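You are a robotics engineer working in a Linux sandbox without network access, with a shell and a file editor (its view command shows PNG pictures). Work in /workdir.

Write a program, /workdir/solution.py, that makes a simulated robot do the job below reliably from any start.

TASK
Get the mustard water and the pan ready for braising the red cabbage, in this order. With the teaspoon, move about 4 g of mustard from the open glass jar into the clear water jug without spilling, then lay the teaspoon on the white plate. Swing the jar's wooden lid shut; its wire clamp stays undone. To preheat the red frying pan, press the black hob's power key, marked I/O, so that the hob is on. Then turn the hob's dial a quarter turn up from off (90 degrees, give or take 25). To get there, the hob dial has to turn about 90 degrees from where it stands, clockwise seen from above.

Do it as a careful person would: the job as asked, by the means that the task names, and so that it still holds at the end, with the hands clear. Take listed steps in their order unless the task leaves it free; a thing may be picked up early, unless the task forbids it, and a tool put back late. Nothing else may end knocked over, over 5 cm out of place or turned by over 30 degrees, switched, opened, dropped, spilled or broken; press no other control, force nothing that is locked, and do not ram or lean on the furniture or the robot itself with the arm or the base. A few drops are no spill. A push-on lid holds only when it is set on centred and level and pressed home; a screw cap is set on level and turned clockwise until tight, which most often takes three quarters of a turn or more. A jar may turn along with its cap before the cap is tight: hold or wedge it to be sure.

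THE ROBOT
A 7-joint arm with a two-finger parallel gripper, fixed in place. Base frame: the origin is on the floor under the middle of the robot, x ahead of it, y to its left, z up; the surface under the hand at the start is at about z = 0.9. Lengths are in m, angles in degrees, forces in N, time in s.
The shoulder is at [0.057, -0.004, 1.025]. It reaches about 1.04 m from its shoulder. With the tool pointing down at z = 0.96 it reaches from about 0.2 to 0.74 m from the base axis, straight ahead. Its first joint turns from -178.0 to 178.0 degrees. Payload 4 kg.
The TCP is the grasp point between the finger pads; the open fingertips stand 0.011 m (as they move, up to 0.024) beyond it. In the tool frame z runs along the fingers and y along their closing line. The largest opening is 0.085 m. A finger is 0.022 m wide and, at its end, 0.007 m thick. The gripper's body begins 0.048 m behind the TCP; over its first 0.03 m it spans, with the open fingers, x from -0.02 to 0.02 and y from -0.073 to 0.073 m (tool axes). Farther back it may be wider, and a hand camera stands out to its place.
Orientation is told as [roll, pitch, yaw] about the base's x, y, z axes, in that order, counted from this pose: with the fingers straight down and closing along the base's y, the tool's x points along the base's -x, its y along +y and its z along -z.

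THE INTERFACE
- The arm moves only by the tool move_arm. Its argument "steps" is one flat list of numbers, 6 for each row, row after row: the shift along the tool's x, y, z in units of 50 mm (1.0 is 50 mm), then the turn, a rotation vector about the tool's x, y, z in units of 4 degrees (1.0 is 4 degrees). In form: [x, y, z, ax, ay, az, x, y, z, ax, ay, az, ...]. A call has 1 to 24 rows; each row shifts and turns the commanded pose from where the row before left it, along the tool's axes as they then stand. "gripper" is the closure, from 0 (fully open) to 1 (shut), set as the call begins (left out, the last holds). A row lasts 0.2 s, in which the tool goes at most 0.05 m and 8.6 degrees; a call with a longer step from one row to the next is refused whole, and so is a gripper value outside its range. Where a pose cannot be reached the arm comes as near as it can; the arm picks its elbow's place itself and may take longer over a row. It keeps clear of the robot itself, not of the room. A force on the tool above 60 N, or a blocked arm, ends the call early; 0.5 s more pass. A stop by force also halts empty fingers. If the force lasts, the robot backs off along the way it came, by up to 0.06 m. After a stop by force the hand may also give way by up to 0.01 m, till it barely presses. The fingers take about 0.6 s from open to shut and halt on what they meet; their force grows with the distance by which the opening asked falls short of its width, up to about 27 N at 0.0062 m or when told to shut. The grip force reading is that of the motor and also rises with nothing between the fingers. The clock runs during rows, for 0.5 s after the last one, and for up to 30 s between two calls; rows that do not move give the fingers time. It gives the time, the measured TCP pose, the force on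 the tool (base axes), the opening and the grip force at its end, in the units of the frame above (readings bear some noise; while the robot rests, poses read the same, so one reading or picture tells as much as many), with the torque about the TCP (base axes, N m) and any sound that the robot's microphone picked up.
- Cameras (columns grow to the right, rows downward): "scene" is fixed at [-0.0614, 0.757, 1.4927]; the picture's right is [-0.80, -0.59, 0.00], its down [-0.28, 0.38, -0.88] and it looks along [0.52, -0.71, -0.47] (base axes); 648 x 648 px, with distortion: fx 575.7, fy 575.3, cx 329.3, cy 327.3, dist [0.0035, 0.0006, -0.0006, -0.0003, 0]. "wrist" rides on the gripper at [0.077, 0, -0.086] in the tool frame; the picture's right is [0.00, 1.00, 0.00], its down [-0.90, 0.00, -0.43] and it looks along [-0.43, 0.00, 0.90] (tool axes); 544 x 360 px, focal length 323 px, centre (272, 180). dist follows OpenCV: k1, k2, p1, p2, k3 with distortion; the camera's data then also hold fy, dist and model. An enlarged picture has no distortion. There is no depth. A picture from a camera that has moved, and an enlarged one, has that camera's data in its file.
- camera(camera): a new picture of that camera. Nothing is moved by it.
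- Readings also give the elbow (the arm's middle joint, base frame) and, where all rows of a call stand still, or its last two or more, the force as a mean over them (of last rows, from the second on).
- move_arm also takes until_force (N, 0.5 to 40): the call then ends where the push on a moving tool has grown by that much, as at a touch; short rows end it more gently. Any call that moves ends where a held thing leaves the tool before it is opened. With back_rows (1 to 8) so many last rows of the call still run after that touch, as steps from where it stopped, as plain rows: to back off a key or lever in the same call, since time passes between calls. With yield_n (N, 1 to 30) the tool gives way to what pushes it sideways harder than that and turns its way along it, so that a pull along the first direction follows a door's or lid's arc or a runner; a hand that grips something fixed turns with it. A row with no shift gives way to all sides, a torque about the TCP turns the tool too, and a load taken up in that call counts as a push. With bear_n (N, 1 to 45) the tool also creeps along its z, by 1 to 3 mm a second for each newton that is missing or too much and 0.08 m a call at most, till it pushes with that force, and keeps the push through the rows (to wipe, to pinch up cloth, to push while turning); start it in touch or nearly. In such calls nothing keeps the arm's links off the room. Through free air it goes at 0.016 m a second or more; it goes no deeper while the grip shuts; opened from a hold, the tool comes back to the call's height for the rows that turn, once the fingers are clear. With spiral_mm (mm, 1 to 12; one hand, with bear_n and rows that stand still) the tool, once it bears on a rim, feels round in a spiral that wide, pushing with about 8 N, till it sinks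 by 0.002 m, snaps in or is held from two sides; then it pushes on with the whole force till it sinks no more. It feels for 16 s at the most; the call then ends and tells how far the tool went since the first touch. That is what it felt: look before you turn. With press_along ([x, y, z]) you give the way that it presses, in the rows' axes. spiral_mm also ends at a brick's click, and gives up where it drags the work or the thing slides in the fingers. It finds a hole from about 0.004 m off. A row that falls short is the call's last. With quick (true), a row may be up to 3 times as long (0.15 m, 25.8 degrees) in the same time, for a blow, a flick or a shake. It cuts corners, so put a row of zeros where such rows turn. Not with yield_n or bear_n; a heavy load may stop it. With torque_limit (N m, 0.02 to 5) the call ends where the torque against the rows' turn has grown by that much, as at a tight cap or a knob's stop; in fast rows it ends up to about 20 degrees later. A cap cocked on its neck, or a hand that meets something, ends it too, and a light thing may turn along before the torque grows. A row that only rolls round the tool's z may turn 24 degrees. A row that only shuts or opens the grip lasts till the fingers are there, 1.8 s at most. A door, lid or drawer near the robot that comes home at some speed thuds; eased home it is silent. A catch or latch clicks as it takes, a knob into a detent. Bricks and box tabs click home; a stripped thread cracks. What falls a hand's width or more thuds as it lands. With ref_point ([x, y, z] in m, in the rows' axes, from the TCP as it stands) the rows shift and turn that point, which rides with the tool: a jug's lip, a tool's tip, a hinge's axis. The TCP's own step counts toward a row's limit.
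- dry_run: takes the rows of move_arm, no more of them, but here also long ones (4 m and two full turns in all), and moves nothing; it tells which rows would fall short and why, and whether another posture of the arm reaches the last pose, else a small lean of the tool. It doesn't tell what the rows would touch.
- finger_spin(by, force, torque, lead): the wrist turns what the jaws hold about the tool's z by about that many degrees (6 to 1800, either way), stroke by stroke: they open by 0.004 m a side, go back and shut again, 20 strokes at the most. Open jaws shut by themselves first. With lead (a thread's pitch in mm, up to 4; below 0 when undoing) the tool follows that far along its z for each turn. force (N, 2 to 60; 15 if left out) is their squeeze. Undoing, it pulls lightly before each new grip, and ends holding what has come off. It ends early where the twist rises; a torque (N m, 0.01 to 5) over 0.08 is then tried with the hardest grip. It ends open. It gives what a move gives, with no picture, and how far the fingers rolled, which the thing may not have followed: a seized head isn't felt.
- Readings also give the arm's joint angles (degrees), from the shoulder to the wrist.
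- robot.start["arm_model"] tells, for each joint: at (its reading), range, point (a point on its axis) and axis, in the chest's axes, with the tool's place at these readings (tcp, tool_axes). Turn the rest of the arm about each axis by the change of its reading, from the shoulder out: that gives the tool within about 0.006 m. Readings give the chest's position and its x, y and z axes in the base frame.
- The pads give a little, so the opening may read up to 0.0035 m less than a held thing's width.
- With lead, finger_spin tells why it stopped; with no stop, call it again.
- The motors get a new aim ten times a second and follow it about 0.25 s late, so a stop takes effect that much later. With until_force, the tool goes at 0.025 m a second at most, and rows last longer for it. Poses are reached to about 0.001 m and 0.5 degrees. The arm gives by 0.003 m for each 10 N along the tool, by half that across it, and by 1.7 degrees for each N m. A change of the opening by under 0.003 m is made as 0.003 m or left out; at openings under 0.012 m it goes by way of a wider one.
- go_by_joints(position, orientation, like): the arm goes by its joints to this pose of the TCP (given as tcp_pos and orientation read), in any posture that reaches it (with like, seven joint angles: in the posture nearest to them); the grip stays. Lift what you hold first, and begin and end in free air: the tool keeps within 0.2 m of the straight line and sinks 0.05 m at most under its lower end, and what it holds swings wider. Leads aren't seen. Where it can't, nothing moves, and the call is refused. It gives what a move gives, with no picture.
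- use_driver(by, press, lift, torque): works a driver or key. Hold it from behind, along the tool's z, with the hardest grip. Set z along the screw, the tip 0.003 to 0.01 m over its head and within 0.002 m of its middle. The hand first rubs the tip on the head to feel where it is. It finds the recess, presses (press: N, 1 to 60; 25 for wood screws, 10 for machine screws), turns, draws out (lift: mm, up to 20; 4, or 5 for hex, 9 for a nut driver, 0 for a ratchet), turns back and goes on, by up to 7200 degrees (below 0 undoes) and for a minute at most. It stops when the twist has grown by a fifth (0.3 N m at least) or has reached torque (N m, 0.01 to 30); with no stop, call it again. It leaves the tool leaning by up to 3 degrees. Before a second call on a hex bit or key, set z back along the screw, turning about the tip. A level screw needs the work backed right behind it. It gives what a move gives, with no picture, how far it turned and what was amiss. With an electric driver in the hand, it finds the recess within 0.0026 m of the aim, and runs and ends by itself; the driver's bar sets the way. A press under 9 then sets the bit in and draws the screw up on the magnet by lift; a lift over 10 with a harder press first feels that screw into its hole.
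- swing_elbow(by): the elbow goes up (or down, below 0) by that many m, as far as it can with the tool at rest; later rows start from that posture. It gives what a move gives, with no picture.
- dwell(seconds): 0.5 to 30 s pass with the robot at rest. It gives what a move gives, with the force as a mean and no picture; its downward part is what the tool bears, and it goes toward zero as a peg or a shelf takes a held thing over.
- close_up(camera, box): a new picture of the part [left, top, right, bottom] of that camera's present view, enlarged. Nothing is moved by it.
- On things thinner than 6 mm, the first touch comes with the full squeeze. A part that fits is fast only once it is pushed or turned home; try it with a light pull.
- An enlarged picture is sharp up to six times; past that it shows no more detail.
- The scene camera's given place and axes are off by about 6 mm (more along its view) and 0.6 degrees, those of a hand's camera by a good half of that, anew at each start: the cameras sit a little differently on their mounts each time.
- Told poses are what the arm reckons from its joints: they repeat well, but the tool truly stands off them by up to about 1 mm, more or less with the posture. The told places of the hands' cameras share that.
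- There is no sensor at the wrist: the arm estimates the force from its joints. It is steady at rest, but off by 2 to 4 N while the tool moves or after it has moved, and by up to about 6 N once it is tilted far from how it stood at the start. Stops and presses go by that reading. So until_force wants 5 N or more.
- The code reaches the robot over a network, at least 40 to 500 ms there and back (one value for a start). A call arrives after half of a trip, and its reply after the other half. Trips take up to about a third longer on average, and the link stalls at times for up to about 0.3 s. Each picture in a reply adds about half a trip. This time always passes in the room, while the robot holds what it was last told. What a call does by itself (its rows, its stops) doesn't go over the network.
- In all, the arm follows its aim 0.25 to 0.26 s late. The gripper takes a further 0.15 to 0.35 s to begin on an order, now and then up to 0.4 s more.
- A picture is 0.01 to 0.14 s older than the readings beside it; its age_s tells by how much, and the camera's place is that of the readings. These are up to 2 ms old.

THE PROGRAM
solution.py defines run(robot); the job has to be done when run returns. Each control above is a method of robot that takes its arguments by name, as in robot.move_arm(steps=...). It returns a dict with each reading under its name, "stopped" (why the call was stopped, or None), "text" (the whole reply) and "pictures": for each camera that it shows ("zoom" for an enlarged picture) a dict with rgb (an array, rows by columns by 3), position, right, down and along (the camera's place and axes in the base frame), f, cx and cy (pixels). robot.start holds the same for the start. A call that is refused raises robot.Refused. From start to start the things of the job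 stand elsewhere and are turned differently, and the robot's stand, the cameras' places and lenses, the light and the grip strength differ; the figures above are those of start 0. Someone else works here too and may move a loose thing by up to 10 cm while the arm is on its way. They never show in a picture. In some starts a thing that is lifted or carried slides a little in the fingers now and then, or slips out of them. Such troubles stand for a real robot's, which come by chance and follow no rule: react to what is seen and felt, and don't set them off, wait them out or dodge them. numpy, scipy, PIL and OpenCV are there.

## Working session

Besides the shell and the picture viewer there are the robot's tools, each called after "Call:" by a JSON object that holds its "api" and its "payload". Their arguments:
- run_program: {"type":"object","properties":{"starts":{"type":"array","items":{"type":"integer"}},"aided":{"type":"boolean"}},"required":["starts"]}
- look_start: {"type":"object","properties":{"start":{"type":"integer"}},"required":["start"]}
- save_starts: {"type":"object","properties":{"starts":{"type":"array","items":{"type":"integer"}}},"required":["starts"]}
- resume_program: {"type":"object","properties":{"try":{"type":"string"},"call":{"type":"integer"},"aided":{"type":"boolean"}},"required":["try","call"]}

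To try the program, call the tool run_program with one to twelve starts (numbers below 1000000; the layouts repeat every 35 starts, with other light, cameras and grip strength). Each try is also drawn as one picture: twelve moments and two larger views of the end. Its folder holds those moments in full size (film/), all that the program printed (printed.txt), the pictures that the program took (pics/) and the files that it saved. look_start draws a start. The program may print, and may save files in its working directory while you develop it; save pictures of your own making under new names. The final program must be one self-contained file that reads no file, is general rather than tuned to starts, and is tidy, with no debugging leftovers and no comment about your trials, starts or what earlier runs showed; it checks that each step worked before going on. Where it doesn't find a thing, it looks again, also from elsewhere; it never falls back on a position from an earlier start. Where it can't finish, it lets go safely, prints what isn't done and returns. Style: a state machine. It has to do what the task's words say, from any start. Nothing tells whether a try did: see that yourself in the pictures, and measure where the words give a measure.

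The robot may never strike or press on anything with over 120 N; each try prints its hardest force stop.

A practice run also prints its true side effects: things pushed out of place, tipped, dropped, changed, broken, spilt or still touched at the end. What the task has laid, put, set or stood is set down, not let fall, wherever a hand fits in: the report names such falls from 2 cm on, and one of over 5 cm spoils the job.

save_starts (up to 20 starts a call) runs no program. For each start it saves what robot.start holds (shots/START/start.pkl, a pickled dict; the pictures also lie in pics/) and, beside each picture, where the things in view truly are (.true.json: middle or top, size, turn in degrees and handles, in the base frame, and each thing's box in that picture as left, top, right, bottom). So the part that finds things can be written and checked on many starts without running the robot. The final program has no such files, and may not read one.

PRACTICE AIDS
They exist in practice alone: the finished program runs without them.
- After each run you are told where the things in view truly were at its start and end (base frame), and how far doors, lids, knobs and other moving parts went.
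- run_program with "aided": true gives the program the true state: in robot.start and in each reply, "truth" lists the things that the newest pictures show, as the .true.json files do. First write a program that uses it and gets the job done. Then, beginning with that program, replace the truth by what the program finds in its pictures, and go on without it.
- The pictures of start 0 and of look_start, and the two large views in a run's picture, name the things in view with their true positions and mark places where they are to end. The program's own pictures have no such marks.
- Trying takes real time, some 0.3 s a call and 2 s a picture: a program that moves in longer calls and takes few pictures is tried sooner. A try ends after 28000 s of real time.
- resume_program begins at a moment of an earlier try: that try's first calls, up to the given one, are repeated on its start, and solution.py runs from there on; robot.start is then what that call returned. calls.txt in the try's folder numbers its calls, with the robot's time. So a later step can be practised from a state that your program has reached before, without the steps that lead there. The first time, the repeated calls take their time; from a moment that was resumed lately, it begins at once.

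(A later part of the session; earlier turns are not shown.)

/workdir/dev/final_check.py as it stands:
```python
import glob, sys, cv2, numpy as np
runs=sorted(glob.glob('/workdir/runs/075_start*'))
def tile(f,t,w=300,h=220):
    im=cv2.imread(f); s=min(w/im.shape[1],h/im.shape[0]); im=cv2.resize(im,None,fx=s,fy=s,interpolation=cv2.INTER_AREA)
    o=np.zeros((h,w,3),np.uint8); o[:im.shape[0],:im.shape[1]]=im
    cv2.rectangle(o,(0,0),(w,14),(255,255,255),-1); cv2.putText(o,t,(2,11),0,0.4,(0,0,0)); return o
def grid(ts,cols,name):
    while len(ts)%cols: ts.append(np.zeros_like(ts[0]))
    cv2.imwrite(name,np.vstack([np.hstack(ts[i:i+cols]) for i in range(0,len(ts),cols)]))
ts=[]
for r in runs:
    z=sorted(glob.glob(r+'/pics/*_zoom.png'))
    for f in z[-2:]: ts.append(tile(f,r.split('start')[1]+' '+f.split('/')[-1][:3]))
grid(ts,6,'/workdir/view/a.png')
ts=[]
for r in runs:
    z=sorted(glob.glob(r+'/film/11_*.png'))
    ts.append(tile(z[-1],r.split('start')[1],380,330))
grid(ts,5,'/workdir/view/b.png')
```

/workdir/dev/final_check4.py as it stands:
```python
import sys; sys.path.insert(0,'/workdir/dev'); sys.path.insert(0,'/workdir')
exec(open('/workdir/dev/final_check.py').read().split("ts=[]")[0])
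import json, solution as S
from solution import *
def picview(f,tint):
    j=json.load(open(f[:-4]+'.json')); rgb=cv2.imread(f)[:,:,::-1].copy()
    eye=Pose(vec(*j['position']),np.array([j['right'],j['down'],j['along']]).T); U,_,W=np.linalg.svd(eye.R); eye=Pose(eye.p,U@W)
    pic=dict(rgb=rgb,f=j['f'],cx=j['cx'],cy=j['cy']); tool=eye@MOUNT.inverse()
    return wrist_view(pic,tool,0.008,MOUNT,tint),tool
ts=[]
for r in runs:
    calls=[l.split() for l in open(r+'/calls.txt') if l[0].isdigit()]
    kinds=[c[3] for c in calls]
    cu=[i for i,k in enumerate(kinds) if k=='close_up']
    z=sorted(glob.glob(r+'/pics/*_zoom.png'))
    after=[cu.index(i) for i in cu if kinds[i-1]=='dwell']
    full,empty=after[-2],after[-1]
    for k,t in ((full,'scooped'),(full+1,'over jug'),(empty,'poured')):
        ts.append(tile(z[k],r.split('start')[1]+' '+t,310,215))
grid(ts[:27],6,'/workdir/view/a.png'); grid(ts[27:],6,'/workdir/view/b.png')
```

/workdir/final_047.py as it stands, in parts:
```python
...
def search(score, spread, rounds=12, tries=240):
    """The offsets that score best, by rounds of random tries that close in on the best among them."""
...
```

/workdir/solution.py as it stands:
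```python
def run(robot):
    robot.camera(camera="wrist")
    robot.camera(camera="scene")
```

Call:
{"api": "resume_program", "payload": {"try": "075_start84188", "call": 66}}

```text
start 84188: the program ran to its end; ended at 145 s after 2 calls; force stops 0; side effects: spilled 5 ml or g; teaspoon is still touched; something was spilt; picture: runs/080_start84188/film.png
truly, at the start (base frame, m): teaspoon middle [0.442, 0.438, 0.907], turned 131.0 degrees; clip-top mustard jar middle [0.7, 0.451, 0.957], turned -76.0 degrees; water jug middle [0.344, 0.25, 0.972], turned -99.0 degrees; side plate middle [0.472, -0.204, 0.91], turned -84.0 degrees; wooden jar lid middle [0.72, 0.372, 1.022], turned to 125.0 degrees (shut 0.0, open 125.0); hob power key middle [0.637, -0.045, 0.952], slid to -0.0 (shut 0.0, open 0.002); hob dial middle [0.637, -0.235, 0.965], turned to 0.0 degrees (shut 0.0, open 235.0)
truly, at the end (base frame, m): teaspoon middle [0.368, 0.214, 1.084], turned 113.0 degrees; clip-top mustard jar middle [0.7, 0.451, 0.957], turned -76.0 degrees; water jug middle [0.344, 0.25, 0.972], turned -99.0 degrees; side plate middle [0.472, -0.204, 0.91], turned -84.0 degrees; wooden jar lid middle [0.72, 0.372, 1.022], turned to 125.0 degrees (shut 0.0, open 125.0); hob power key middle [0.637, -0.045, 0.952], slid to -0.0 (shut 0.0, open 0.002); hob dial middle [0.637, -0.235, 0.965], turned to 0.0 degrees (shut 0.0, open 235.0); heap of mustard middle [0.645, 0.394, 0.927]; little mustard dish middle [0.645, 0.393, 0.918], turned -92.0 degrees; silicone turner middle [0.698, 0.085, 0.908], turned 180.0 degrees; frankfurter sausage middle [0.7, 0.347, 0.927]; hot dog bun middle [0.706, 0.34, 0.931]; wire clamp lever middle [0.687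, 0.501, 1.017], turned to 154.4 degrees (shut 0.0, open 155.0)
truly, parts that move: wooden jar lid turns from 0 (shut) to 125 (open) degrees: 125 at the start, 125 to 125 on the way, 125 at the end; hob power key slides from 0 (shut) to 2 (open) mm: -0 at the start, -0 to -0 on the way, -0 at the end; hob dial turns from 0 (shut) to 235 (open) degrees: 0 at the start, 0 to 0 on the way, 0 at the end; wire clamp lever turns from 0 (shut) to 155 (open) degrees: 155 at the start, 154.4 to 155 on the way, 154.4 at the end; wire clamp loop turns from 0 (shut) to 235 (open) degrees: 235 at the start, 235 to 235 on the way, 235 at the end; wire clamp bow slides from 0 (shut) to 9 (open) mm: -0 at the start, -0 to -0 on the way, -0 at the end; utensil drawer slides from 0 (shut) to 340 (open) mm: 0 at the start, 0 to 0 on the way, 0 at the end
```

Call:
{"api": "resume_program", "payload": {"try": "075_start428811", "call": 48}}

```text
start 428811: the program ran to its end; ended at 102 s after 2 calls; force stops 0; side effects: spilled 4 ml or g; teaspoon is still touched; something was spilt; picture: runs/081_start428811/film.png
truly, at the start (base frame, m): teaspoon middle [0.246, 0.509, 0.907], turned 129.0 degrees; clip-top mustard jar middle [0.65, 0.351, 0.957], turned -76.0 degrees; water jug middle [0.346, 0.049, 0.972], turned 167.0 degrees; side plate middle [0.362, -0.224, 0.91], turned 35.0 degrees; wooden jar lid middle [0.67, 0.272, 1.022], turned to 125.0 degrees (shut 0.0, open 125.0); hob power key middle [0.587, -0.145, 0.952], slid to -0.0 (shut 0.0, open 0.002); hob dial middle [0.587, -0.335, 0.965], turned to 0.0 degrees (shut 0.0, open 235.0); silicone turner middle [0.647, -0.015, 0.908], turned -180.0 degrees
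truly, at the end (base frame, m): teaspoon middle [0.352, -0.001, 1.086], turned 79.0 degrees; clip-top mustard jar middle [0.65, 0.351, 0.957], turned -76.0 degrees; water jug middle [0.346, 0.049, 0.972], turned 167.0 degrees; side plate middle [0.362, -0.224, 0.91], turned 35.0 degrees; wooden jar lid middle [0.67, 0.272, 1.022], turned to 125.0 degrees (shut 0.0, open 125.0); hob power key middle [0.587, -0.145, 0.952], slid to -0.0 (shut 0.0, open 0.002); hob dial middle [0.587, -0.335, 0.965], turned to 0.0 degrees (shut 0.0, open 235.0); silicone turner middle [0.647, -0.015, 0.908], turned -180.0 degrees; heap of mustard middle [0.595, 0.294, 0.927]; hot dog bun middle [0.656, 0.24, 0.931]; frankfurter sausage middle [0.65, 0.247, 0.927]; little mustard dish middle [0.595, 0.293, 0.918], turned -95.0 degrees
truly, parts that move: wooden jar lid turns from 0 (shut) to 125 (open) degrees: 125 at the start, 125 to 125 on the way, 125 at the end; hob power key slides from 0 (shut) to 2 (open) mm: -0 at the start, -0 to -0 on the way, -0 at the end; hob dial turns from 0 (shut) to 235 (open) degrees: 0 at the start, 0 to 0 on the way, 0 at the end; wire clamp lever turns from 0 (shut) to 155 (open) degrees: 155 at the start, 154.1 to 155 on the way, 154.1 at the end; wire clamp loop turns from 0 (shut) to 235 (open) degrees: 235 at the start, 235 to 235 on the way, 235 at the end; wire clamp bow slides from 0 (shut) to 9 (open) mm: -0 at the start, -0 to -0 on the way, -0 at the end
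```

Call:
{"api": "resume_program", "payload": {"try": "075_start739831", "call": 65}}

```text
start 739831: the program ran to its end; ended at 135 s after 2 calls; force stops 0; side effects: spilled 5 ml or g; teaspoon is still touched; something was spilt; picture: runs/082_start739831/film.png
truly, at the start (base frame, m): teaspoon middle [0.329, 0.429, 0.907], turned 22.0 degrees; clip-top mustard jar middle [0.65, 0.351, 0.957], turned -76.0 degrees; water jug middle [0.32, 0.128, 0.972], turned -171.0 degrees; side plate middle [0.38, -0.205, 0.91], turned -172.0 degrees; wooden jar lid middle [0.67, 0.272, 1.022], turned to 125.0 degrees (shut 0.0, open 125.0); hob power key middle [0.587, -0.145, 0.952], slid to -0.0 (shut 0.0, open 0.002); hob dial middle [0.587, -0.335, 0.965], turned to 0.0 degrees (shut 0.0, open 235.0)
truly, at the end (base frame, m): teaspoon middle [0.34, 0.082, 1.084], turned 96.0 degrees; clip-top mustard jar middle [0.65, 0.351, 0.957], turned -76.0 degrees; water jug middle [0.32, 0.128, 0.972], turned -171.0 degrees; side plate middle [0.38, -0.205, 0.91], turned -172.0 degrees; wooden jar lid middle [0.67, 0.272, 1.022], turned to 125.0 degrees (shut 0.0, open 125.0); hob power key middle [0.587, -0.145, 0.952], slid to -0.0 (shut 0.0, open 0.002); hob dial middle [0.587, -0.335, 0.965], turned to 0.0 degrees (shut 0.0, open 235.0); silicone turner middle [0.647, -0.015, 0.908], turned -180.0 degrees; heap of mustard middle [0.595, 0.294, 0.927]; little mustard dish middle [0.595, 0.293, 0.918], turned -95.0 degrees; hot dog bun middle [0.656, 0.24, 0.931]; frankfurter sausage middle [0.65, 0.247, 0.927]
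truly, parts that move: wooden jar lid turns from 0 (shut) to 125 (open) degrees: 125 at the start, 125 to 125 on the way, 125 at the end; hob power key slides from 0 (shut) to 2 (open) mm: -0 at the start, -0 to -0 on the way, -0 at the end; hob dial turns from 0 (shut) to 235 (open) degrees: 0 at the start, 0 to 0 on the way, 0 at the end; wire clamp lever turns from 0 (shut) to 155 (open) degrees: 155 at the start, 154.3 to 155 on the way, 154.3 at the end; wire clamp loop turns from 0 (shut) to 235 (open) degrees: 235 at the start, 235 to 235 on the way, 235 at the end; wire clamp bow slides from 0 (shut) to 9 (open) mm: -0 at the start, -0 to -0 on the way, -0 at the end
```

Call:
{"api": "resume_program", "payload": {"try": "075_start935679", "call": 47}}

```text
start 935679: the program ran to its end; ended at 93 s after 2 calls; force stops 0; side effects: spilled 4 ml or g; teaspoon is still touched; something was spilt; picture: runs/083_start935679/film.png
truly, at the start (base frame, m): teaspoon middle [0.368, 0.401, 0.907], turned -16.0 degrees; clip-top mustard jar middle [0.65, 0.351, 0.957], turned -76.0 degrees; water jug middle [0.357, 0.091, 0.972], turned 122.0 degrees; side plate middle [0.397, -0.272, 0.91], turned -54.0 degrees; wooden jar lid middle [0.67, 0.272, 1.022], turned to 125.0 degrees (shut 0.0, open 125.0); hob power key middle [0.587, -0.145, 0.952], slid to -0.0 (shut 0.0, open 0.002); hob dial middle [0.587, -0.335, 0.965], turned to 0.0 degrees (shut 0.0, open 235.0); linen drawer middle [0.406, -0.327, 0.768], slid to 0.0 (shut 0.0, open 0.34); red frying pan middle [0.746, -0.339, 0.995], turned -108.0 degrees
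truly, at the end (base frame, m): teaspoon middle [0.338, 0.039, 1.085], turned 55.0 degrees; clip-top mustard jar middle [0.65, 0.351, 0.957], turned -76.0 degrees; water jug middle [0.357, 0.091, 0.972], turned 122.0 degrees; side plate middle [0.397, -0.272, 0.91], turned -54.0 degrees; wooden jar lid middle [0.67, 0.272, 1.022], turned to 125.0 degrees (shut 0.0, open 125.0); hob power key middle [0.587, -0.145, 0.952], slid to -0.0 (shut 0.0, open 0.002); hob dial middle [0.587, -0.335, 0.965], turned to 0.0 degrees (shut 0.0, open 235.0); silicone turner middle [0.647, -0.015, 0.908], turned 180.0 degrees; utensil drawer middle [0.406, 0.25, 0.768], slid to 0.0 (shut 0.0, open 0.34); heap of mustard middle [0.595, 0.294, 0.927]; little mustard dish middle [0.595, 0.293, 0.918], turned -92.0 degrees; hot dog bun middle [0.656, 0.24, 0.931]; frankfurter sausage middle [0.65, 0.247, 0.927]
truly, parts that move: wooden jar lid turns from 0 (shut) to 125 (open) degrees: 125 at the start, 125 to 125 on the way, 125 at the end; hob power key slides from 0 (shut) to 2 (open) mm: -0 at the start, -0 to -0 on the way, -0 at the end; hob dial turns from 0 (shut) to 235 (open) degrees: 0 at the start, 0 to 0 on the way, 0 at the end; linen drawer slides from 0 (shut) to 340 (open) mm: 0 at the start, 0 to 0 on the way, 0 at the end; wire clamp lever turns from 0 (shut) to 155 (open) degrees: 155 at the start, 154.3 to 155 on the way, 154.3 at the end; wire clamp bow slides from 0 (shut) to 9 (open) mm: -0 at the start, -0 to -0 on the way, -0 at the end; wire clamp loop turns from 0 (shut) to 235 (open) degrees: 235 at the start, 235 to 235 on the way, 235 at the end; utensil drawer slides from 0 (shut) to 340 (open) mm: 0 at the start, 0 to 0 on the way, 0 at the end
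```

```bash
cd /workdir && cp final_047.py solution.py && sed -i 's/075_start/04[67]_start/' dev/final_check.py && python3 dev/final_check5.py | cut -c1-75; sed -i 's/04\[67\]_start/075_start/' dev/final_check.py; grep -rl "spilled" runs/0[45]*/ --include=*.txt | head
```

```text
     30  scooped 4.27 g (fit 0.72 pitch 0.8) | over jug 4.04 g (fit 0.66 pi
     31  scooped 3.79 g (fit 0.69 pitch 2.8) | over jug 3.82 g (fit 0.73 pi
     32  scooped 4.45 g (fit 0.52 pitch 4.3) | over jug 2.53 g (fit 0.60 pi
     33  scooped 4.03 g (fit 0.56 pitch 3.6) | over jug 3.94 g (fit 0.60 pi
     34  scooped 4.22 g (fit 0.62 pitch 0.3) | over jug 4.11 g (fit 0.65 pi
 174007  scooped 3.60 g (fit 0.62 pitch 2.2) | over jug 3.39 g (fit 0.64 pi
 194238  scooped 4.10 g (fit 0.65 pitch 0.4) | over jug 3.82 g (fit 0.63 pi
 196401  scooped 4.12 g (fit 0.57 pitch 2.8) | over jug 3.05 g (fit 0.57 pi
 422792  scooped 4.22 g (fit 0.70 pitch -0.2) | over jug 4.15 g (fit 0.70 p
 448997  scooped 3.64 g (fit 0.59 pitch 0.5) | over jug 3.84 g (fit 0.60 pi
 486927  scooped 3.81 g (fit 0.63 pitch 1.7) | over jug 3.75 g (fit 0.66 pi
 490285  scooped 3.97 g (fit 0.63 pitch 2.3) | over jug 3.64 g (fit 0.60 pi
 497723  scooped 4.17 g (fit 0.66 pitch -0.5) | over jug 2.64 g (fit 0.61 p
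 516512  scooped 4.21 g (fit 0.70 pitch -0.3) | over jug 4.25 g (fit 0.64 p
 783102  scooped 3.77 g (fit 0.64 pitch 3.5) | over jug 3.68 g (fit 0.66 pi
 885311  scooped 4.28 g (fit 0.66 pitch 1.5) | over jug 4.20 g (fit 0.67 pi
 913469  scooped 3.69 g (fit 0.63 pitch 1.5) | over jug 2.51 g (fit 0.72 pi
```

```bash
cd /workdir && md5sum solution.py final_047.py && python3 - <<'EOF'
import glob, re, random
used = {int(re.search(r'start(\d+)', r)[1]) for r in glob.glob('runs/*start*')}
same = {int(re.search(r'start(\d+)', r)[1]) % 35 for r in glob.glob('runs/04[67]*') + glob.glob('runs/075*')}
left = [k for k in range(35) if k not in same]
random.seed(7)
out = [35 * random.randrange(100, 28000) + k for k in left] + [random.randrange(1000, 1000000) for _ in range(12 - len(left))]
print(left, out, [n % 35 for n in out], set(out) & used)
EOF
```

```text
94477370ced0b6828b6d6e52e470b8e7  solution.py
94477370ced0b6828b6d6e52e470b8e7  final_047.py
[0, 3, 8, 11, 18, 19, 25, 29] [374885, 176508, 456303, 750026, 58888, 86574, 945410, 618094, 99702, 384452, 612097, 61816] [0, 3, 8, 11, 18, 19, 25, 29, 22, 12, 17, 6] set()
```

Call:
{"api": "run_program", "payload": {"starts": [374885,176508,456303,750026,58888,86574,945410,618094,99702,384452,612097,61816]}}

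```text
start 374885: the program ran to its end; ended at 298 s after 146 calls; force stops 0; side effects: none; picture: runs/084_start374885/film.png
truly, at the start (base frame, m): teaspoon middle [0.26, 0.294, 0.907], turned -101.0 degrees; clip-top mustard jar middle [0.65, 0.351, 0.957], turned -76.0 degrees; water jug middle [0.329, 0.067, 0.972], turned -115.0 degrees; side plate middle [0.344, -0.195, 0.91], turned 3.0 degrees; wooden jar lid middle [0.67, 0.272, 1.022], turned to 125.0 degrees (shut 0.0, open 125.0); hob power key middle [0.587, -0.145, 0.952], slid to -0.0 (shut 0.0, open 0.002); hob dial middle [0.587, -0.335, 0.965], turned to 0.0 degrees (shut 0.0, open 235.0); wire clamp lever middle [0.637, 0.401, 1.017], turned to 155.0 degrees (shut 0.0, open 155.0); wire clamp loop middle [0.634, 0.413, 1.006], turned to 235.0 degrees (shut 0.0, open 235.0); wire clamp bow middle [0.63, 0.427, 1.007], slid to -0.0 (shut 0.0, open 0.009); heap of mustard middle [0.595, 0.294, 0.927]; little mustard dish middle [0.595, 0.293, 0.918], turned -92.0 degrees; frankfurter sausage middle [0.65, 0.247, 0.927]; hot dog bun middle [0.656, 0.24, 0.931]; burlap cloth middle [0.664, 0.329, 0.901], its own corners [[0.467, 0.436, 0.901], [0.617, 0.109, 0.901], [0.862, 0.222, 0.901], [0.715, 0.55, 0.901]], 100% lying open; utensil drawer middle [0.406, 0.25, 0.768], slid to 0.0 (shut 0.0, open 0.34)
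truly, at the end (base frame, m): teaspoon middle [0.344, -0.194, 0.913], turned 61.0 degrees; clip-top mustard jar middle [0.65, 0.351, 0.957], turned -76.0 degrees; water jug middle [0.329, 0.067, 0.972], turned -115.0 degrees; side plate middle [0.344, -0.195, 0.91], turned 3.0 degrees; wooden jar lid middle [0.65, 0.35, 1.021], turned to -0.0 degrees (shut 0.0, open 125.0); hob power key middle [0.587, -0.145, 0.952], slid to -0.0 (shut 0.0, open 0.002); hob dial middle [0.587, -0.335, 0.965], turned to 90.2 degrees (shut 0.0, open 235.0); red frying pan middle [0.746, -0.339, 0.995], turned -108.0 degrees; glass hob middle [0.735, -0.25, 0.926], turned -90.0 degrees; silicone turner middle [0.647, -0.015, 0.908], turned 180.0 degrees; linen drawer middle [0.406, -0.327, 0.768], slid to 0.0 (shut 0.0, open 0.34); red cabbage shred middle [0.913, -0.009, 0.954], turned -123.0 degrees
truly, parts that move: wooden jar lid turns from 0 (shut) to 125 (open) degrees: 125 at the start, -0 to 125 on the way, -0 at the end; hob power key slides from 0 (shut) to 2 (open) mm: -0 at the start, -0 to 1 on the way, -0 at the end; hob dial turns from 0 (shut) to 235 (open) degrees: 0 at the start, 0 to 90.2 on the way, 90.2 at the end; wire clamp lever turns from 0 (shut) to 155 (open) degrees: 155 at the start, 154 to 155 on the way, 154 at the end; wire clamp loop turns from 0 (shut) to 235 (open) degrees: 235 at the start, 235 to 235 on the way, 235 at the end; wire clamp bow slides from 0 (shut) to 9 (open) mm: -0 at the start, -0 to -0 on the way, -0 at the end; utensil drawer slides from 0 (shut) to 340 (open) mm: 0 at the start, 0 to 0 on the way, 0 at the end; linen drawer slides from 0 (shut) to 340 (open) mm: 0 at the start, 0 to 0 on the way, 0 at the end
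turn_spoon: the teaspoon is not where it was
All done.

start 176508: the program ran to its end; ended at 232 s after 126 calls; force stops 0; side effects: none; picture: runs/084_start176508/film.png
truly, at the start (base frame, m): teaspoon middle [0.283, 0.319, 0.907], turned 121.0 degrees; clip-top mustard jar middle [0.65, 0.351, 0.957], turned -76.0 degrees; water jug middle [0.344, 0.088, 0.972], turned -54.0 degrees; side plate middle [0.36, -0.311, 0.91], turned -38.0 degrees; wooden jar lid middle [0.67, 0.272, 1.022], turned to 125.0 degrees (shut 0.0, open 125.0); hob power key middle [0.587, -0.145, 0.952], slid to -0.0 (shut 0.0, open 0.002); hob dial middle [0.587, -0.335, 0.965], turned to 0.0 degrees (shut 0.0, open 235.0); heap of mustard middle [0.595, 0.294, 0.927]; wire clamp lever middle [0.637, 0.401, 1.017], turned to 155.0 degrees (shut 0.0, open 155.0); little mustard dish middle [0.595, 0.293, 0.918], turned -92.0 degrees; wire clamp loop middle [0.634, 0.413, 1.006], turned to 235.0 degrees (shut 0.0, open 235.0); wire clamp bow middle [0.63, 0.427, 1.007], slid to -0.0 (shut 0.0, open 0.009)
truly, at the end (base frame, m): teaspoon middle [0.358, -0.312, 0.913], turned 50.0 degrees; clip-top mustard jar middle [0.65, 0.351, 0.957], turned -76.0 degrees; water jug middle [0.344, 0.088, 0.972], turned -54.0 degrees; side plate middle [0.36, -0.311, 0.91], turned -38.0 degrees; wooden jar lid middle [0.65, 0.35, 1.021], turned to -0.0 degrees (shut 0.0, open 125.0); hob power key middle [0.587, -0.145, 0.952], slid to -0.0 (shut 0.0, open 0.002); hob dial middle [0.587, -0.335, 0.965], turned to 90.0 degrees (shut 0.0, open 235.0); red frying pan middle [0.746, -0.339, 0.995], turned -108.0 degrees; glass hob middle [0.735, -0.25, 0.926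], turned -90.0 degrees; silicone turner middle [0.647, -0.015, 0.908], turned 180.0 degrees
truly, parts that move: wooden jar lid turns from 0 (shut) to 125 (open) degrees: 125 at the start, -0 to 125 on the way, -0 at the end; hob power key slides from 0 (shut) to 2 (open) mm: -0 at the start, -0 to 0.8 on the way, -0 at the end; hob dial turns from 0 (shut) to 235 (open) degrees: 0 at the start, 0 to 90 on the way, 90 at the end; wire clamp lever turns from 0 (shut) to 155 (open) degrees: 155 at the start, 153.8 to 155 on the way, 153.8 at the end; wire clamp loop turns from 0 (shut) to 235 (open) degrees: 235 at the start, 235 to 235 on the way, 235 at the end; wire clamp bow slides from 0 (shut) to 9 (open) mm: -0 at the start, -0 to -0 on the way, -0 at the end
All done.

start 456303: the program ran to its end; ended at 245 s after 133 calls; force stops 0; side effects: none; picture: runs/084_start456303/film.png
truly, at the start (base frame, m): teaspoon middle [0.232, 0.472, 0.907], turned 56.0 degrees; clip-top mustard jar middle [0.65, 0.401, 0.957], turned -76.0 degrees; water jug middle [0.346, 0.157, 0.972], turned 158.0 degrees; side plate middle [0.35, -0.187, 0.91], turned 99.0 degrees; wooden jar lid middle [0.67, 0.322, 1.022], turned to 125.0 degrees (shut 0.0, open 125.0); hob power key middle [0.587, -0.095, 0.952], slid to -0.0 (shut 0.0, open 0.002); hob dial middle [0.587, -0.285, 0.965], turned to 0.0 degrees (shut 0.0, open 235.0); heap of mustard middle [0.595, 0.344, 0.927]; little mustard dish middle [0.595, 0.343, 0.918], turned -92.0 degrees; wire clamp lever middle [0.637, 0.451, 1.017], turned to 155.0 degrees (shut 0.0, open 155.0); wire clamp loop middle [0.634, 0.463, 1.006], turned to 235.0 degrees (shut 0.0, open 235.0); wire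 clamp bow middle [0.63, 0.477, 1.007], slid to -0.0 (shut 0.0, open 0.009); frankfurter sausage middle [0.65, 0.297, 0.927]; hot dog bun middle [0.656, 0.29, 0.931]; burlap cloth middle [0.664, 0.379, 0.901], its own corners [[0.467, 0.486, 0.901], [0.617, 0.159, 0.901], [0.862, 0.272, 0.901], [0.715, 0.6, 0.901]], 100% lying open
truly, at the end (base frame, m): teaspoon middle [0.351, -0.187, 0.913], turned 60.0 degrees; clip-top mustard jar middle [0.65, 0.401, 0.957], turned -76.0 degrees; water jug middle [0.346, 0.157, 0.972], turned 158.0 degrees; side plate middle [0.35, -0.187, 0.91], turned 99.0 degrees; wooden jar lid middle [0.65, 0.4, 1.021], turned to -0.0 degrees (shut 0.0, open 125.0); hob power key middle [0.587, -0.095, 0.952], slid to -0.0 (shut 0.0, open 0.002); hob dial middle [0.587, -0.285, 0.965], turned to 90.2 degrees (shut 0.0, open 235.0); red frying pan middle [0.746, -0.289, 0.995], turned -108.0 degrees; glass hob middle [0.735, -0.2, 0.926], turned -90.0 degrees; silicone turner middle [0.648, 0.035, 0.908], turned 180.0 degrees
truly, parts that move: wooden jar lid turns from 0 (shut) to 125 (open) degrees: 125 at the start, -0 to 125 on the way, -0 at the end; hob power key slides from 0 (shut) to 2 (open) mm: -0 at the start, -0 to 1 on the way, -0 at the end; hob dial turns from 0 (shut) to 235 (open) degrees: 0 at the start, 0 to 90.2 on the way, 90.2 at the end; wire clamp lever turns from 0 (shut) to 155 (open) degrees: 155 at the start, 154 to 155 on the way, 154 at the end; wire clamp loop turns from 0 (shut) to 235 (open) degrees: 235 at the start, 235 to 235 on the way, 235 at the end; wire clamp bow slides from 0 (shut) to 9 (open) mm: -0 at the start, -0 to -0 on the way, -0 at the end
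All done.

start 750026: the program ran to its end; ended at 246 s after 131 calls; force stops 0; side effects: none; picture: runs/084_start750026/film.png
truly, at the start (base frame, m): teaspoon middle [0.435, 0.257, 0.907], turned -21.0 degrees; clip-top mustard jar middle [0.7, 0.301, 0.957], turned -76.0 degrees; water jug middle [0.343, -0.015, 0.972], turned -101.0 degrees; side plate middle [0.437, -0.247, 0.91], turned -99.0 degrees; wooden jar lid middle [0.72, 0.222, 1.022], turned to 125.0 degrees (shut 0.0, open 125.0); hob power key middle [0.637, -0.195, 0.952], slid to -0.0 (shut 0.0, open 0.002); hob dial middle [0.637, -0.385, 0.965], turned to 0.0 degrees (shut 0.0, open 235.0)
truly, at the end (base frame, m): teaspoon middle [0.437, -0.248, 0.913], turned -120.0 degrees; clip-top mustard jar middle [0.7, 0.301, 0.957], turned -76.0 degrees; water jug middle [0.343, -0.015, 0.972], turned -101.0 degrees; side plate middle [0.437, -0.247, 0.91], turned -99.0 degrees; wooden jar lid middle [0.7, 0.3, 1.022], turned to -0.0 degrees (shut 0.0, open 125.0); hob power key middle [0.637, -0.195, 0.952], slid to -0.0 (shut 0.0, open 0.002); hob dial middle [0.637, -0.385, 0.965], turned to 89.6 degrees (shut 0.0, open 235.0); red frying pan middle [0.796, -0.389, 0.995], turned -108.0 degrees; glass hob middle [0.785, -0.3, 0.926], turned -90.0 degrees; silicone turner middle [0.697, -0.065, 0.908], turned -180.0 degrees; red cabbage shred middle [0.963, -0.059, 0.954], turned -123.0 degrees
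truly, parts that move: wooden jar lid turns from 0 (shut) to 125 (open) degrees: 125 at the start, -0 to 125 on the way, -0 at the end; hob power key slides from 0 (shut) to 2 (open) mm: -0 at the start, -0 to 0.8 on the way, -0 at the end; hob dial turns from 0 (shut) to 235 (open) degrees: 0 at the start, 0 to 89.6 on the way, 89.6 at the end; wire clamp lever turns from 0 (shut) to 155 (open) degrees: 155 at the start, 153.6 to 155 on the way, 153.6 at the end; wire clamp loop turns from 0 (shut) to 235 (open) degrees: 235 at the start, 235 to 235 on the way, 235 at the end; wire clamp bow slides from 0 (shut) to 9 (open) mm: -0 at the start, -0 to -0 on the way, -0 at the end; utensil drawer slides from 0 (shut) to 340 (open) mm: 0 at the start, 0 to 0 on the way, 0 at the end
reach_jar: the arm did not get there: stopped in row 4: the held thing left the tool; the commanded pose is now the measured one
All done.

start 58888: the program ran to its end; ended at 272 s after 138 calls; force stops 0; side effects: none; picture: runs/084_start58888/film.png
truly, at the start (base frame, m): teaspoon middle [0.368, 0.426, 0.907], turned -175.0 degrees; clip-top mustard jar middle [0.65, 0.351, 0.957], turned -76.0 degrees; water jug middle [0.335, 0.093, 0.972], turned 145.0 degrees; side plate middle [0.377, -0.225, 0.91], turned -48.0 degrees; wooden jar lid middle [0.67, 0.272, 1.022], turned to 125.0 degrees (shut 0.0, open 125.0); hob power key middle [0.587, -0.145, 0.952], slid to -0.0 (shut 0.0, open 0.002); hob dial middle [0.587, -0.335, 0.965], turned to 0.0 degrees (shut 0.0, open 235.0); heap of mustard middle [0.595, 0.294, 0.927]; wire clamp lever middle [0.637, 0.401, 1.017], turned to 155.0 degrees (shut 0.0, open 155.0); little mustard dish middle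 [0.595, 0.293, 0.918], turned -92.0 degrees; wire clamp loop middle [0.634, 0.413, 1.006], turned to 235.0 degrees (shut 0.0, open 235.0); wire clamp bow middle [0.63, 0.427, 1.007], slid to -0.0 (shut 0.0, open 0.009)
truly, at the end (base frame, m): teaspoon middle [0.379, -0.224, 0.913], turned -130.0 degrees; clip-top mustard jar middle [0.65, 0.351, 0.957], turned -75.0 degrees; water jug middle [0.335, 0.093, 0.972], turned 145.0 degrees; side plate middle [0.377, -0.225, 0.91], turned -48.0 degrees; wooden jar lid middle [0.65, 0.35, 1.021], turned to -0.0 degrees (shut 0.0, open 125.0); hob power key middle [0.587, -0.145, 0.952], slid to -0.0 (shut 0.0, open 0.002); hob dial middle [0.587, -0.335, 0.965], turned to 89.6 degrees (shut 0.0, open 235.0); red frying pan middle [0.746, -0.339, 0.995], turned -108.0 degrees; glass hob middle [0.735, -0.25, 0.926], turned -90.0 degrees; silicone turner middle [0.647, -0.015, 0.908], turned 180.0 degrees
truly, parts that move: wooden jar lid turns from 0 (shut) to 125 (open) degrees: 125 at the start, -0 to 125 on the way, -0 at the end; hob power key slides from 0 (shut) to 2 (open) mm: -0 at the start, -0 to 1 on the way, -0 at the end; hob dial turns from 0 (shut) to 235 (open) degrees: 0 at the start, 0 to 89.6 on the way, 89.6 at the end; wire clamp lever turns from 0 (shut) to 155 (open) degrees: 155 at the start, 153.5 to 155 on the way, 153.5 at the end; wire clamp loop turns from 0 (shut) to 235 (open) degrees: 235 at the start, 235 to 235 on the way, 235 at the end; wire clamp bow slides from 0 (shut) to 9 (open) mm: -0 at the start, -0 to -0 on the way, -0 at the end
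turn_spoon: the teaspoon is not where it was
All done.

start 86574: the program ran to its end; ended at 271 s after 127 calls; force stops 0; side effects: none; picture: runs/084_start86574/film.png
truly, at the start (base frame, m): teaspoon middle [0.334, 0.43, 0.907], turned 120.0 degrees; clip-top mustard jar middle [0.65, 0.351, 0.957], turned -76.0 degrees; water jug middle [0.328, 0.143, 0.972], turned 162.0 degrees; side plate middle [0.411, -0.188, 0.91], turned -106.0 degrees; wooden jar lid middle [0.67, 0.272, 1.022], turned to 125.0 degrees (shut 0.0, open 125.0); hob power key middle [0.587, -0.145, 0.952], slid to -0.0 (shut 0.0, open 0.002); hob dial middle [0.587, -0.335, 0.965], turned to 0.0 degrees (shut 0.0, open 235.0)
truly, at the end (base frame, m): teaspoon middle [0.413, -0.187, 0.913], turned 70.0 degrees; clip-top mustard jar middle [0.65, 0.351, 0.957], turned -76.0 degrees; water jug middle [0.328, 0.143, 0.972], turned 162.0 degrees; side plate middle [0.411, -0.188, 0.91], turned -106.0 degrees; wooden jar lid middle [0.65, 0.35, 1.022], turned to -0.0 degrees (shut 0.0, open 125.0); hob power key middle [0.587, -0.145, 0.952], slid to -0.0 (shut 0.0, open 0.002); hob dial middle [0.587, -0.335, 0.965], turned to 90.1 degrees (shut 0.0, open 235.0); red frying pan middle [0.746, -0.339, 0.995], turned -108.0 degrees; glass hob middle [0.735, -0.25, 0.926], turned -90.0 degrees; silicone turner middle [0.647, -0.015, 0.908], turned 180.0 degrees; linen drawer middle [0.406, -0.327, 0.768], slid to 0.0 (shut 0.0, open 0.34); red cabbage shred middle [0.913, -0.009, 0.954], turned -123.0 degrees
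truly, parts that move: wooden jar lid turns from 0 (shut) to 125 (open) degrees: 125 at the start, -0 to 125 on the way, -0 at the end; hob power key slides from 0 (shut) to 2 (open) mm: -0 at the start, -0 to 0.9 on the way, -0 at the end; hob dial turns from 0 (shut) to 235 (open) degrees: 0 at the start, 0 to 90.2 on the way, 90.1 at the end; wire clamp lever turns from 0 (shut) to 155 (open) degrees: 155 at the start, 153.9 to 155 on the way, 153.9 at the end; wire clamp loop turns from 0 (shut) to 235 (open) degrees: 235 at the start, 235 to 235 on the way, 235 at the end; wire clamp bow slides from 0 (shut) to 9 (open) mm: -0 at the start, -0 to -0 on the way, -0 at the end; utensil drawer slides from 0 (shut) to 340 (open) mm: 0 at the start, 0 to 0 on the way, 0 at the end; linen drawer slides from 0 (shut) to 340 (open) mm: 0 at the start, 0 to 0 on the way, 0 at the end
All done.

start 945410: the program ran to its end; ended at 270 s after 132 calls; force stops 0; side effects: none; picture: runs/084_start945410/film.png
truly, at the start (base frame, m): teaspoon middle [0.303, 0.514, 0.907], turned 74.0 degrees; clip-top mustard jar middle [0.65, 0.401, 0.957], turned -76.0 degrees; water jug middle [0.337, 0.157, 0.972], turned -131.0 degrees; side plate middle [0.395, -0.166, 0.91], turned -22.0 degrees; wooden jar lid middle [0.67, 0.322, 1.022], turned to 125.0 degrees (shut 0.0, open 125.0); hob power key middle [0.587, -0.095, 0.952], slid to -0.0 (shut 0.0, open 0.002); hob dial middle [0.587, -0.285, 0.965], turned to 0.0 degrees (shut 0.0, open 235.0)
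truly, at the end (base frame, m): teaspoon middle [0.393, -0.166, 0.913], turned 80.0 degrees; clip-top mustard jar middle [0.65, 0.401, 0.957], turned -76.0 degrees; water jug middle [0.337, 0.157, 0.972], turned -131.0 degrees; side plate middle [0.395, -0.166, 0.91], turned -22.0 degrees; wooden jar lid middle [0.65, 0.4, 1.022], turned to -0.0 degrees (shut 0.0, open 125.0); hob power key middle [0.587, -0.095, 0.952], slid to -0.0 (shut 0.0, open 0.002); hob dial middle [0.587, -0.285, 0.965], turned to 90.0 degrees (shut 0.0, open 235.0); red frying pan middle [0.746, -0.289, 0.995], turned -108.0 degrees; glass hob middle [0.735, -0.2, 0.926], turned -90.0 degrees; silicone turner middle [0.648, 0.035, 0.908], turned 180.0 degrees
truly, parts that move: wooden jar lid turns from 0 (shut) to 125 (open) degrees: 125 at the start, -0 to 125 on the way, -0 at the end; hob power key slides from 0 (shut) to 2 (open) mm: -0 at the start, -0 to 1 on the way, -0 at the end; hob dial turns from 0 (shut) to 235 (open) degrees: 0 at the start, 0 to 90.3 on the way, 90 at the end; wire clamp lever turns from 0 (shut) to 155 (open) degrees: 155 at the start, 152.9 to 155 on the way, 152.9 at the end; wire clamp loop turns from 0 (shut) to 235 (open) degrees: 235 at the start, 235 to 235 on the way, 235 at the end; wire clamp bow slides from 0 (shut) to 9 (open) mm: -0 at the start, -0 to -0 on the way, -0 at the end
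All done.

start 618094: the program ran to its end; ended at 333 s after 174 calls; force stops 0; side effects: none; picture: runs/084_start618094/film.png
truly, at the start (base frame, m): teaspoon middle [0.366, 0.379, 0.907], turned 57.0 degrees; clip-top mustard jar middle [0.65, 0.351, 0.957], turned -76.0 degrees; water jug middle [0.334, 0.092, 0.972], turned 91.0 degrees; side plate middle [0.294, -0.363, 0.91], turned -85.0 degrees; wooden jar lid middle [0.67, 0.272, 1.022], turned to 125.0 degrees (shut 0.0, open 125.0); hob power key middle [0.587, -0.145, 0.952], slid to -0.0 (shut 0.0, open 0.002); hob dial middle [0.587, -0.335, 0.965], turned to 0.0 degrees (shut 0.0, open 235.0); silicone turner middle [0.647, -0.015, 0.908], turned 180.0 degrees; heap of mustard middle [0.595, 0.294, 0.927]; little mustard dish middle [0.595, 0.293, 0.918], turned -92.0 degrees; hot dog bun middle [0.656, 0.24, 0.931]; frankfurter sausage middle [0.65, 0.247, 0.927]
truly, at the end (base frame, m): teaspoon middle [0.294, -0.363, 0.913], turned 40.0 degrees; clip-top mustard jar middle [0.65, 0.351, 0.957], turned -76.0 degrees; water jug middle [0.334, 0.092, 0.972], turned 91.0 degrees; side plate middle [0.294, -0.363, 0.91], turned -85.0 degrees; wooden jar lid middle [0.65, 0.35, 1.022], turned to -0.0 degrees (shut 0.0, open 125.0); hob power key middle [0.587, -0.145, 0.952], slid to -0.0 (shut 0.0, open 0.002); hob dial middle [0.587, -0.335, 0.965], turned to 89.8 degrees (shut 0.0, open 235.0); red frying pan middle [0.746, -0.339, 0.995], turned -108.0 degrees; glass hob middle [0.735, -0.25, 0.926], turned -90.0 degrees; silicone turner middle [0.647, -0.015, 0.908], turned 180.0 degrees
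truly, parts that move: wooden jar lid turns from 0 (shut) to 125 (open) degrees: 125 at the start, -0 to 125 on the way, -0 at the end; hob power key slides from 0 (shut) to 2 (open) mm: -0 at the start, -0 to 1 on the way, -0 at the end; hob dial turns from 0 (shut) to 235 (open) degrees: 0 at the start, 0 to 89.8 on the way, 89.8 at the end; wire clamp lever turns from 0 (shut) to 155 (open) degrees: 155 at the start, 153.4 to 155 on the way, 153.4 at the end; wire clamp bow slides from 0 (shut) to 9 (open) mm: -0 at the start, -0 to -0 on the way, -0 at the end; wire clamp loop turns from 0 (shut) to 235 (open) degrees: 235 at the start, 235 to 235 on the way, 235 at the end
turn_spoon: the teaspoon is not where it was
turn_spoon: the arm did not get there: stopped in row 3: the held thing left the tool; the commanded pose is now the measured one
take_spoon: the arm did not get there: stopped in row 4: the held thing left the tool; the commanded pose is now the measured one
All done.

start 99702: the program ran to its end; ended at 258 s after 128 calls; force stops 0; side effects: none; picture: runs/084_start99702/film.png
truly, at the start (base frame, m): teaspoon middle [0.283, 0.465, 0.907], turned -62.0 degrees; clip-top mustard jar middle [0.7, 0.301, 0.957], turned -76.0 degrees; water jug middle [0.383, 0.032, 0.972], turned -171.0 degrees; side plate middle [0.417, -0.256, 0.91], turned 109.0 degrees; wooden jar lid middle [0.72, 0.222, 1.022], turned to 125.0 degrees (shut 0.0, open 125.0); hob dial middle [0.637, -0.385, 0.965], turned to 0.0 degrees (shut 0.0, open 235.0); heap of mustard middle [0.645, 0.244, 0.927]; wire clamp lever middle [0.687, 0.351, 1.017], turned to 155.0 degrees (shut 0.0, open 155.0); little mustard dish middle [0.645, 0.243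, 0.918], turned -92.0 degrees; wire clamp loop middle [0.684, 0.363, 1.006], turned to 235.0 degrees (shut 0.0, open 235.0); wire clamp bow middle [0.68, 0.377, 1.007], slid to -0.0 (shut 0.0, open 0.009); frankfurter sausage middle [0.7, 0.197, 0.927]; hot dog bun middle [0.706, 0.19, 0.931]; burlap cloth middle [0.714, 0.279, 0.901], its own corners [[0.517, 0.386, 0.901], [0.667, 0.059, 0.901], [0.912, 0.172, 0.901], [0.765, 0.5, 0.901]], 100% lying open; utensil drawer middle [0.456, 0.2, 0.768], slid to 0.0 (shut 0.0, open 0.34)
truly, at the end (base frame, m): teaspoon middle [0.417, -0.257, 0.913], turned 60.0 degrees; clip-top mustard jar middle [0.7, 0.301, 0.957], turned -76.0 degrees; water jug middle [0.383, 0.032, 0.972], turned -171.0 degrees; side plate middle [0.417, -0.256, 0.91], turned 109.0 degrees; wooden jar lid middle [0.7, 0.3, 1.022], turned to -0.0 degrees (shut 0.0, open 125.0); hob power key middle [0.637, -0.195, 0.952], slid to -0.0 (shut 0.0, open 0.002); hob dial middle [0.637, -0.385, 0.965], turned to 89.7 degrees (shut 0.0, open 235.0); red frying pan middle [0.796, -0.389, 0.995], turned -108.0 degrees; glass hob middle [0.785, -0.3, 0.926], turned -90.0 degrees; silicone turner middle [0.697, -0.065, 0.908], turned 180.0 degrees; linen drawer middle [0.456, -0.377, 0.768], slid to 0.0 (shut 0.0, open 0.34); red cabbage shred middle [0.963, -0.059, 0.954], turned -123.0 degrees
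truly, parts that move: wooden jar lid turns from 0 (shut) to 125 (open) degrees: 125 at the start, -0 to 125 on the way, -0 at the end; hob dial turns from 0 (shut) to 235 (open) degrees: 0 at the start, 0 to 89.7 on the way, 89.7 at the end; wire clamp lever turns from 0 (shut) to 155 (open) degrees: 155 at the start, 153.5 to 155 on the way, 153.5 at the end; wire clamp loop turns from 0 (shut) to 235 (open) degrees: 235 at the start, 235 to 235 on the way, 235 at the end; wire clamp bow slides from 0 (shut) to 9 (open) mm: -0 at the start, -0 to -0 on the way, -0 at the end; utensil drawer slides from 0 (shut) to 340 (open) mm: 0 at the start, 0 to 0 on the way, 0 at the end; hob power key slides from 0 (shut) to 2 (open) mm: -0 at the start, -0 to 1 on the way, -0 at the end; linen drawer slides from 0 (shut) to 340 (open) mm: 0 at the start, 0 to 0 on the way, 0 at the end
All done.

start 384452: the program ran to its end; ended at 316 s after 143 calls; force stops 0; side effects: none; picture: runs/084_start384452/film.png
truly, at the start (base frame, m): teaspoon middle [0.382, 0.126, 0.907], turned -43.0 degrees; clip-top mustard jar middle [0.65, 0.151, 0.957], turned -76.0 degrees; water jug middle [0.339, -0.099, 0.972], turned 9.0 degrees; side plate middle [0.389, -0.435, 0.91], turned -120.0 degrees; wooden jar lid middle [0.67, 0.072, 1.022], turned to 125.0 degrees (shut 0.0, open 125.0); hob power key middle [0.587, -0.345, 0.952], slid to -0.0 (shut 0.0, open 0.002); hob dial middle [0.587, -0.535, 0.965], turned to 0.0 degrees (shut 0.0, open 235.0)
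truly, at the end (base frame, m): teaspoon middle [0.388, -0.434, 0.913], turned -120.0 degrees; clip-top mustard jar middle [0.65, 0.151, 0.957], turned -76.0 degrees; water jug middle [0.339, -0.099, 0.972], turned 9.0 degrees; side plate middle [0.389, -0.435, 0.91], turned -120.0 degrees; wooden jar lid middle [0.65, 0.15, 1.022], turned to -0.0 degrees (shut 0.0, open 125.0); hob power key middle [0.587, -0.345, 0.952], slid to -0.0 (shut 0.0, open 0.002); hob dial middle [0.587, -0.535, 0.965], turned to 90.1 degrees (shut 0.0, open 235.0); red frying pan middle [0.746, -0.539, 0.995], turned -108.0 degrees; glass hob middle [0.735, -0.45, 0.926], turned -90.0 degrees; silicone turner middle [0.647, -0.215, 0.908], turned -180.0 degrees; red cabbage shred middle [0.913, -0.209, 0.954], turned -123.0 degrees; red cabbage shred middle [0.904, -0.19, 0.945], turned 176.0 degrees; red cabbage shred middle [0.917, -0.209, 0.947], turned 32.0 degrees
truly, parts that move: wooden jar lid turns from 0 (shut) to 125 (open) degrees: 125 at the start, -0 to 125 on the way, -0 at the end; hob power key slides from 0 (shut) to 2 (open) mm: -0 at the start, -0 to 0.8 on the way, -0 at the end; hob dial turns from 0 (shut) to 235 (open) degrees: 0 at the start, 0 to 90.1 on the way, 90.1 at the end; wire clamp lever turns from 0 (shut) to 155 (open) degrees: 155 at the start, 152.3 to 155 on the way, 152.3 at the end; wire clamp loop turns from 0 (shut) to 235 (open) degrees: 235 at the start, 235 to 235 on the way, 235 at the end; wire clamp bow slides from 0 (shut) to 9 (open) mm: -0 at the start, -0 to -0 on the way, -0 at the end
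turn_spoon: the teaspoon is not where it was
All done.

start 612097: the program ran to its end; ended at 290 s after 148 calls; force stops 0; side effects: none; picture: runs/084_start612097/film.png
truly, at the start (base frame, m): teaspoon middle [0.416, 0.519, 0.907], turned -83.0 degrees; clip-top mustard jar middle [0.65, 0.351, 0.957], turned -76.0 degrees; water jug middle [0.282, 0.33, 0.972], turned 97.0 degrees; side plate middle [0.325, -0.274, 0.91], turned -88.0 degrees; wooden jar lid middle [0.67, 0.272, 1.022], turned to 125.0 degrees (shut 0.0, open 125.0); hob power key middle [0.587, -0.145, 0.952], slid to -0.0 (shut 0.0, open 0.002); hob dial middle [0.587, -0.335, 0.965], turned to 0.0 degrees (shut 0.0, open 235.0); heap of mustard middle [0.595, 0.294, 0.927]; little mustard dish middle [0.595, 0.293, 0.918], turned -92.0 degrees; wire clamp lever middle [0.637, 0.401, 1.017], turned to 155.0 degrees (shut 0.0, open 155.0); frankfurter sausage middle [0.65, 0.247, 0.927]; hot dog bun middle [0.656, 0.24, 0.931]; wire clamp loop middle [0.634, 0.413, 1.006], turned to 235.0 degrees (shut 0.0, open 235.0); wire clamp bow middle [0.63, 0.427, 1.007], slid to -0.0 (shut 0.0, open 0.009); utensil drawer middle [0.406, 0.25, 0.768], slid to 0.0 (shut 0.0, open 0.34)
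truly, at the end (base frame, m): teaspoon middle [0.323, -0.274, 0.913], turned 50.0 degrees; clip-top mustard jar middle [0.65, 0.351, 0.957], turned -76.0 degrees; water jug middle [0.282, 0.33, 0.972], turned 97.0 degrees; side plate middle [0.325, -0.274, 0.91], turned -88.0 degrees; wooden jar lid middle [0.65, 0.35, 1.022], turned to -0.0 degrees (shut 0.0, open 125.0); hob power key middle [0.587, -0.145, 0.952], slid to -0.0 (shut 0.0, open 0.002); hob dial middle [0.587, -0.335, 0.965], turned to 89.9 degrees (shut 0.0, open 235.0); red frying pan middle [0.746, -0.339, 0.995], turned -108.0 degrees; glass hob middle [0.735, -0.25, 0.926], turned -90.0 degrees; silicone turner middle [0.647, -0.015, 0.908], turned 180.0 degrees; linen drawer middle [0.406, -0.327, 0.768], slid to 0.0 (shut 0.0, open 0.34); red cabbage shred middle [0.913, -0.009, 0.954], turned -123.0 degrees
truly, parts that move: wooden jar lid turns from 0 (shut) to 125 (open) degrees: 125 at the start, -0 to 125 on the way, -0 at the end; hob power key slides from 0 (shut) to 2 (open) mm: -0 at the start, -0 to 1 on the way, -0 at the end; hob dial turns from 0 (shut) to 235 (open) degrees: 0 at the start, 0 to 89.9 on the way, 89.9 at the end; wire clamp lever turns from 0 (shut) to 155 (open) degrees: 155 at the start, 153.1 to 155 on the way, 153.1 at the end; wire clamp loop turns from 0 (shut) to 235 (open) degrees: 235 at the start, 235 to 235 on the way, 235 at the end; wire clamp bow slides from 0 (shut) to 9 (open) mm: -0 at the start, -0 to -0 on the way, -0 at the end; utensil drawer slides from 0 (shut) to 340 (open) mm: 0 at the start, 0 to 0 on the way, 0 at the end; linen drawer slides from 0 (shut) to 340 (open) mm: 0 at the start, 0 to 0 on the way, 0 at the end
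lay_spoon: the arm did not get there: the held thing left the tool; the commanded pose is now the measured one
All done.

start 61816: the program ran to its end; ended at 345 s after 162 calls; force stops 0; side effects: none; picture: runs/084_start61816/film.png
truly, at the start (base frame, m): teaspoon middle [0.299, 0.5, 0.907], turned -66.0 degrees; clip-top mustard jar middle [0.65, 0.401, 0.957], turned -76.0 degrees; water jug middle [0.318, 0.043, 0.972], turned -23.0 degrees; side plate middle [0.364, -0.321, 0.91], turned 33.0 degrees; wooden jar lid middle [0.67, 0.322, 1.022], turned to 125.0 degrees (shut 0.0, open 125.0); hob power key middle [0.587, -0.095, 0.952], slid to -0.0 (shut 0.0, open 0.002); hob dial middle [0.587, -0.285, 0.965], turned to 0.0 degrees (shut 0.0, open 235.0); silicone turner middle [0.648, 0.035, 0.908], turned 180.0 degrees
truly, at the end (base frame, m): teaspoon middle [0.363, -0.322, 0.913], turned 50.0 degrees; clip-top mustard jar middle [0.65, 0.401, 0.957], turned -76.0 degrees; water jug middle [0.318, 0.043, 0.972], turned -23.0 degrees; side plate middle [0.364, -0.321, 0.91], turned 33.0 degrees; wooden jar lid middle [0.65, 0.4, 1.021], turned to -0.0 degrees (shut 0.0, open 125.0); hob power key middle [0.587, -0.095, 0.952], slid to -0.0 (shut 0.0, open 0.002); hob dial middle [0.587, -0.285, 0.965], turned to 90.1 degrees (shut 0.0, open 235.0); red frying pan middle [0.746, -0.289, 0.995], turned -108.0 degrees; glass hob middle [0.735, -0.2, 0.926], turned -90.0 degrees; silicone turner middle [0.648, 0.035, 0.908], turned 180.0 degrees; linen drawer middle [0.406, -0.277, 0.768], slid to 0.0 (shut 0.0, open 0.34)
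truly, parts that move: wooden jar lid turns from 0 (shut) to 125 (open) degrees: 125 at the start, -0 to 125 on the way, -0 at the end; hob power key slides from 0 (shut) to 2 (open) mm: -0 at the start, -0 to 0.9 on the way, -0 at the end; hob dial turns from 0 (shut) to 235 (open) degrees: 0 at the start, 0 to 90.1 on the way, 90.1 at the end; wire clamp lever turns from 0 (shut) to 155 (open) degrees: 155 at the start, 153.4 to 155 on the way, 153.4 at the end; wire clamp loop turns from 0 (shut) to 235 (open) degrees: 235 at the start, 235 to 235 on the way, 235 at the end; wire clamp bow slides from 0 (shut) to 9 (open) mm: -0 at the start, -0 to -0 on the way, -0 at the end; utensil drawer slides from 0 (shut) to 340 (open) mm: 0 at the start, 0 to 0 on the way, 0 at the end; cutlery drawer slides from 0 (shut) to 340 (open) mm: 0 at the start, 0 to 0 on the way, 0 at the end
reach_jar: the arm did not get there: stopped in row 6: the held thing left the tool; the commanded pose is now the measured one
All done.
```

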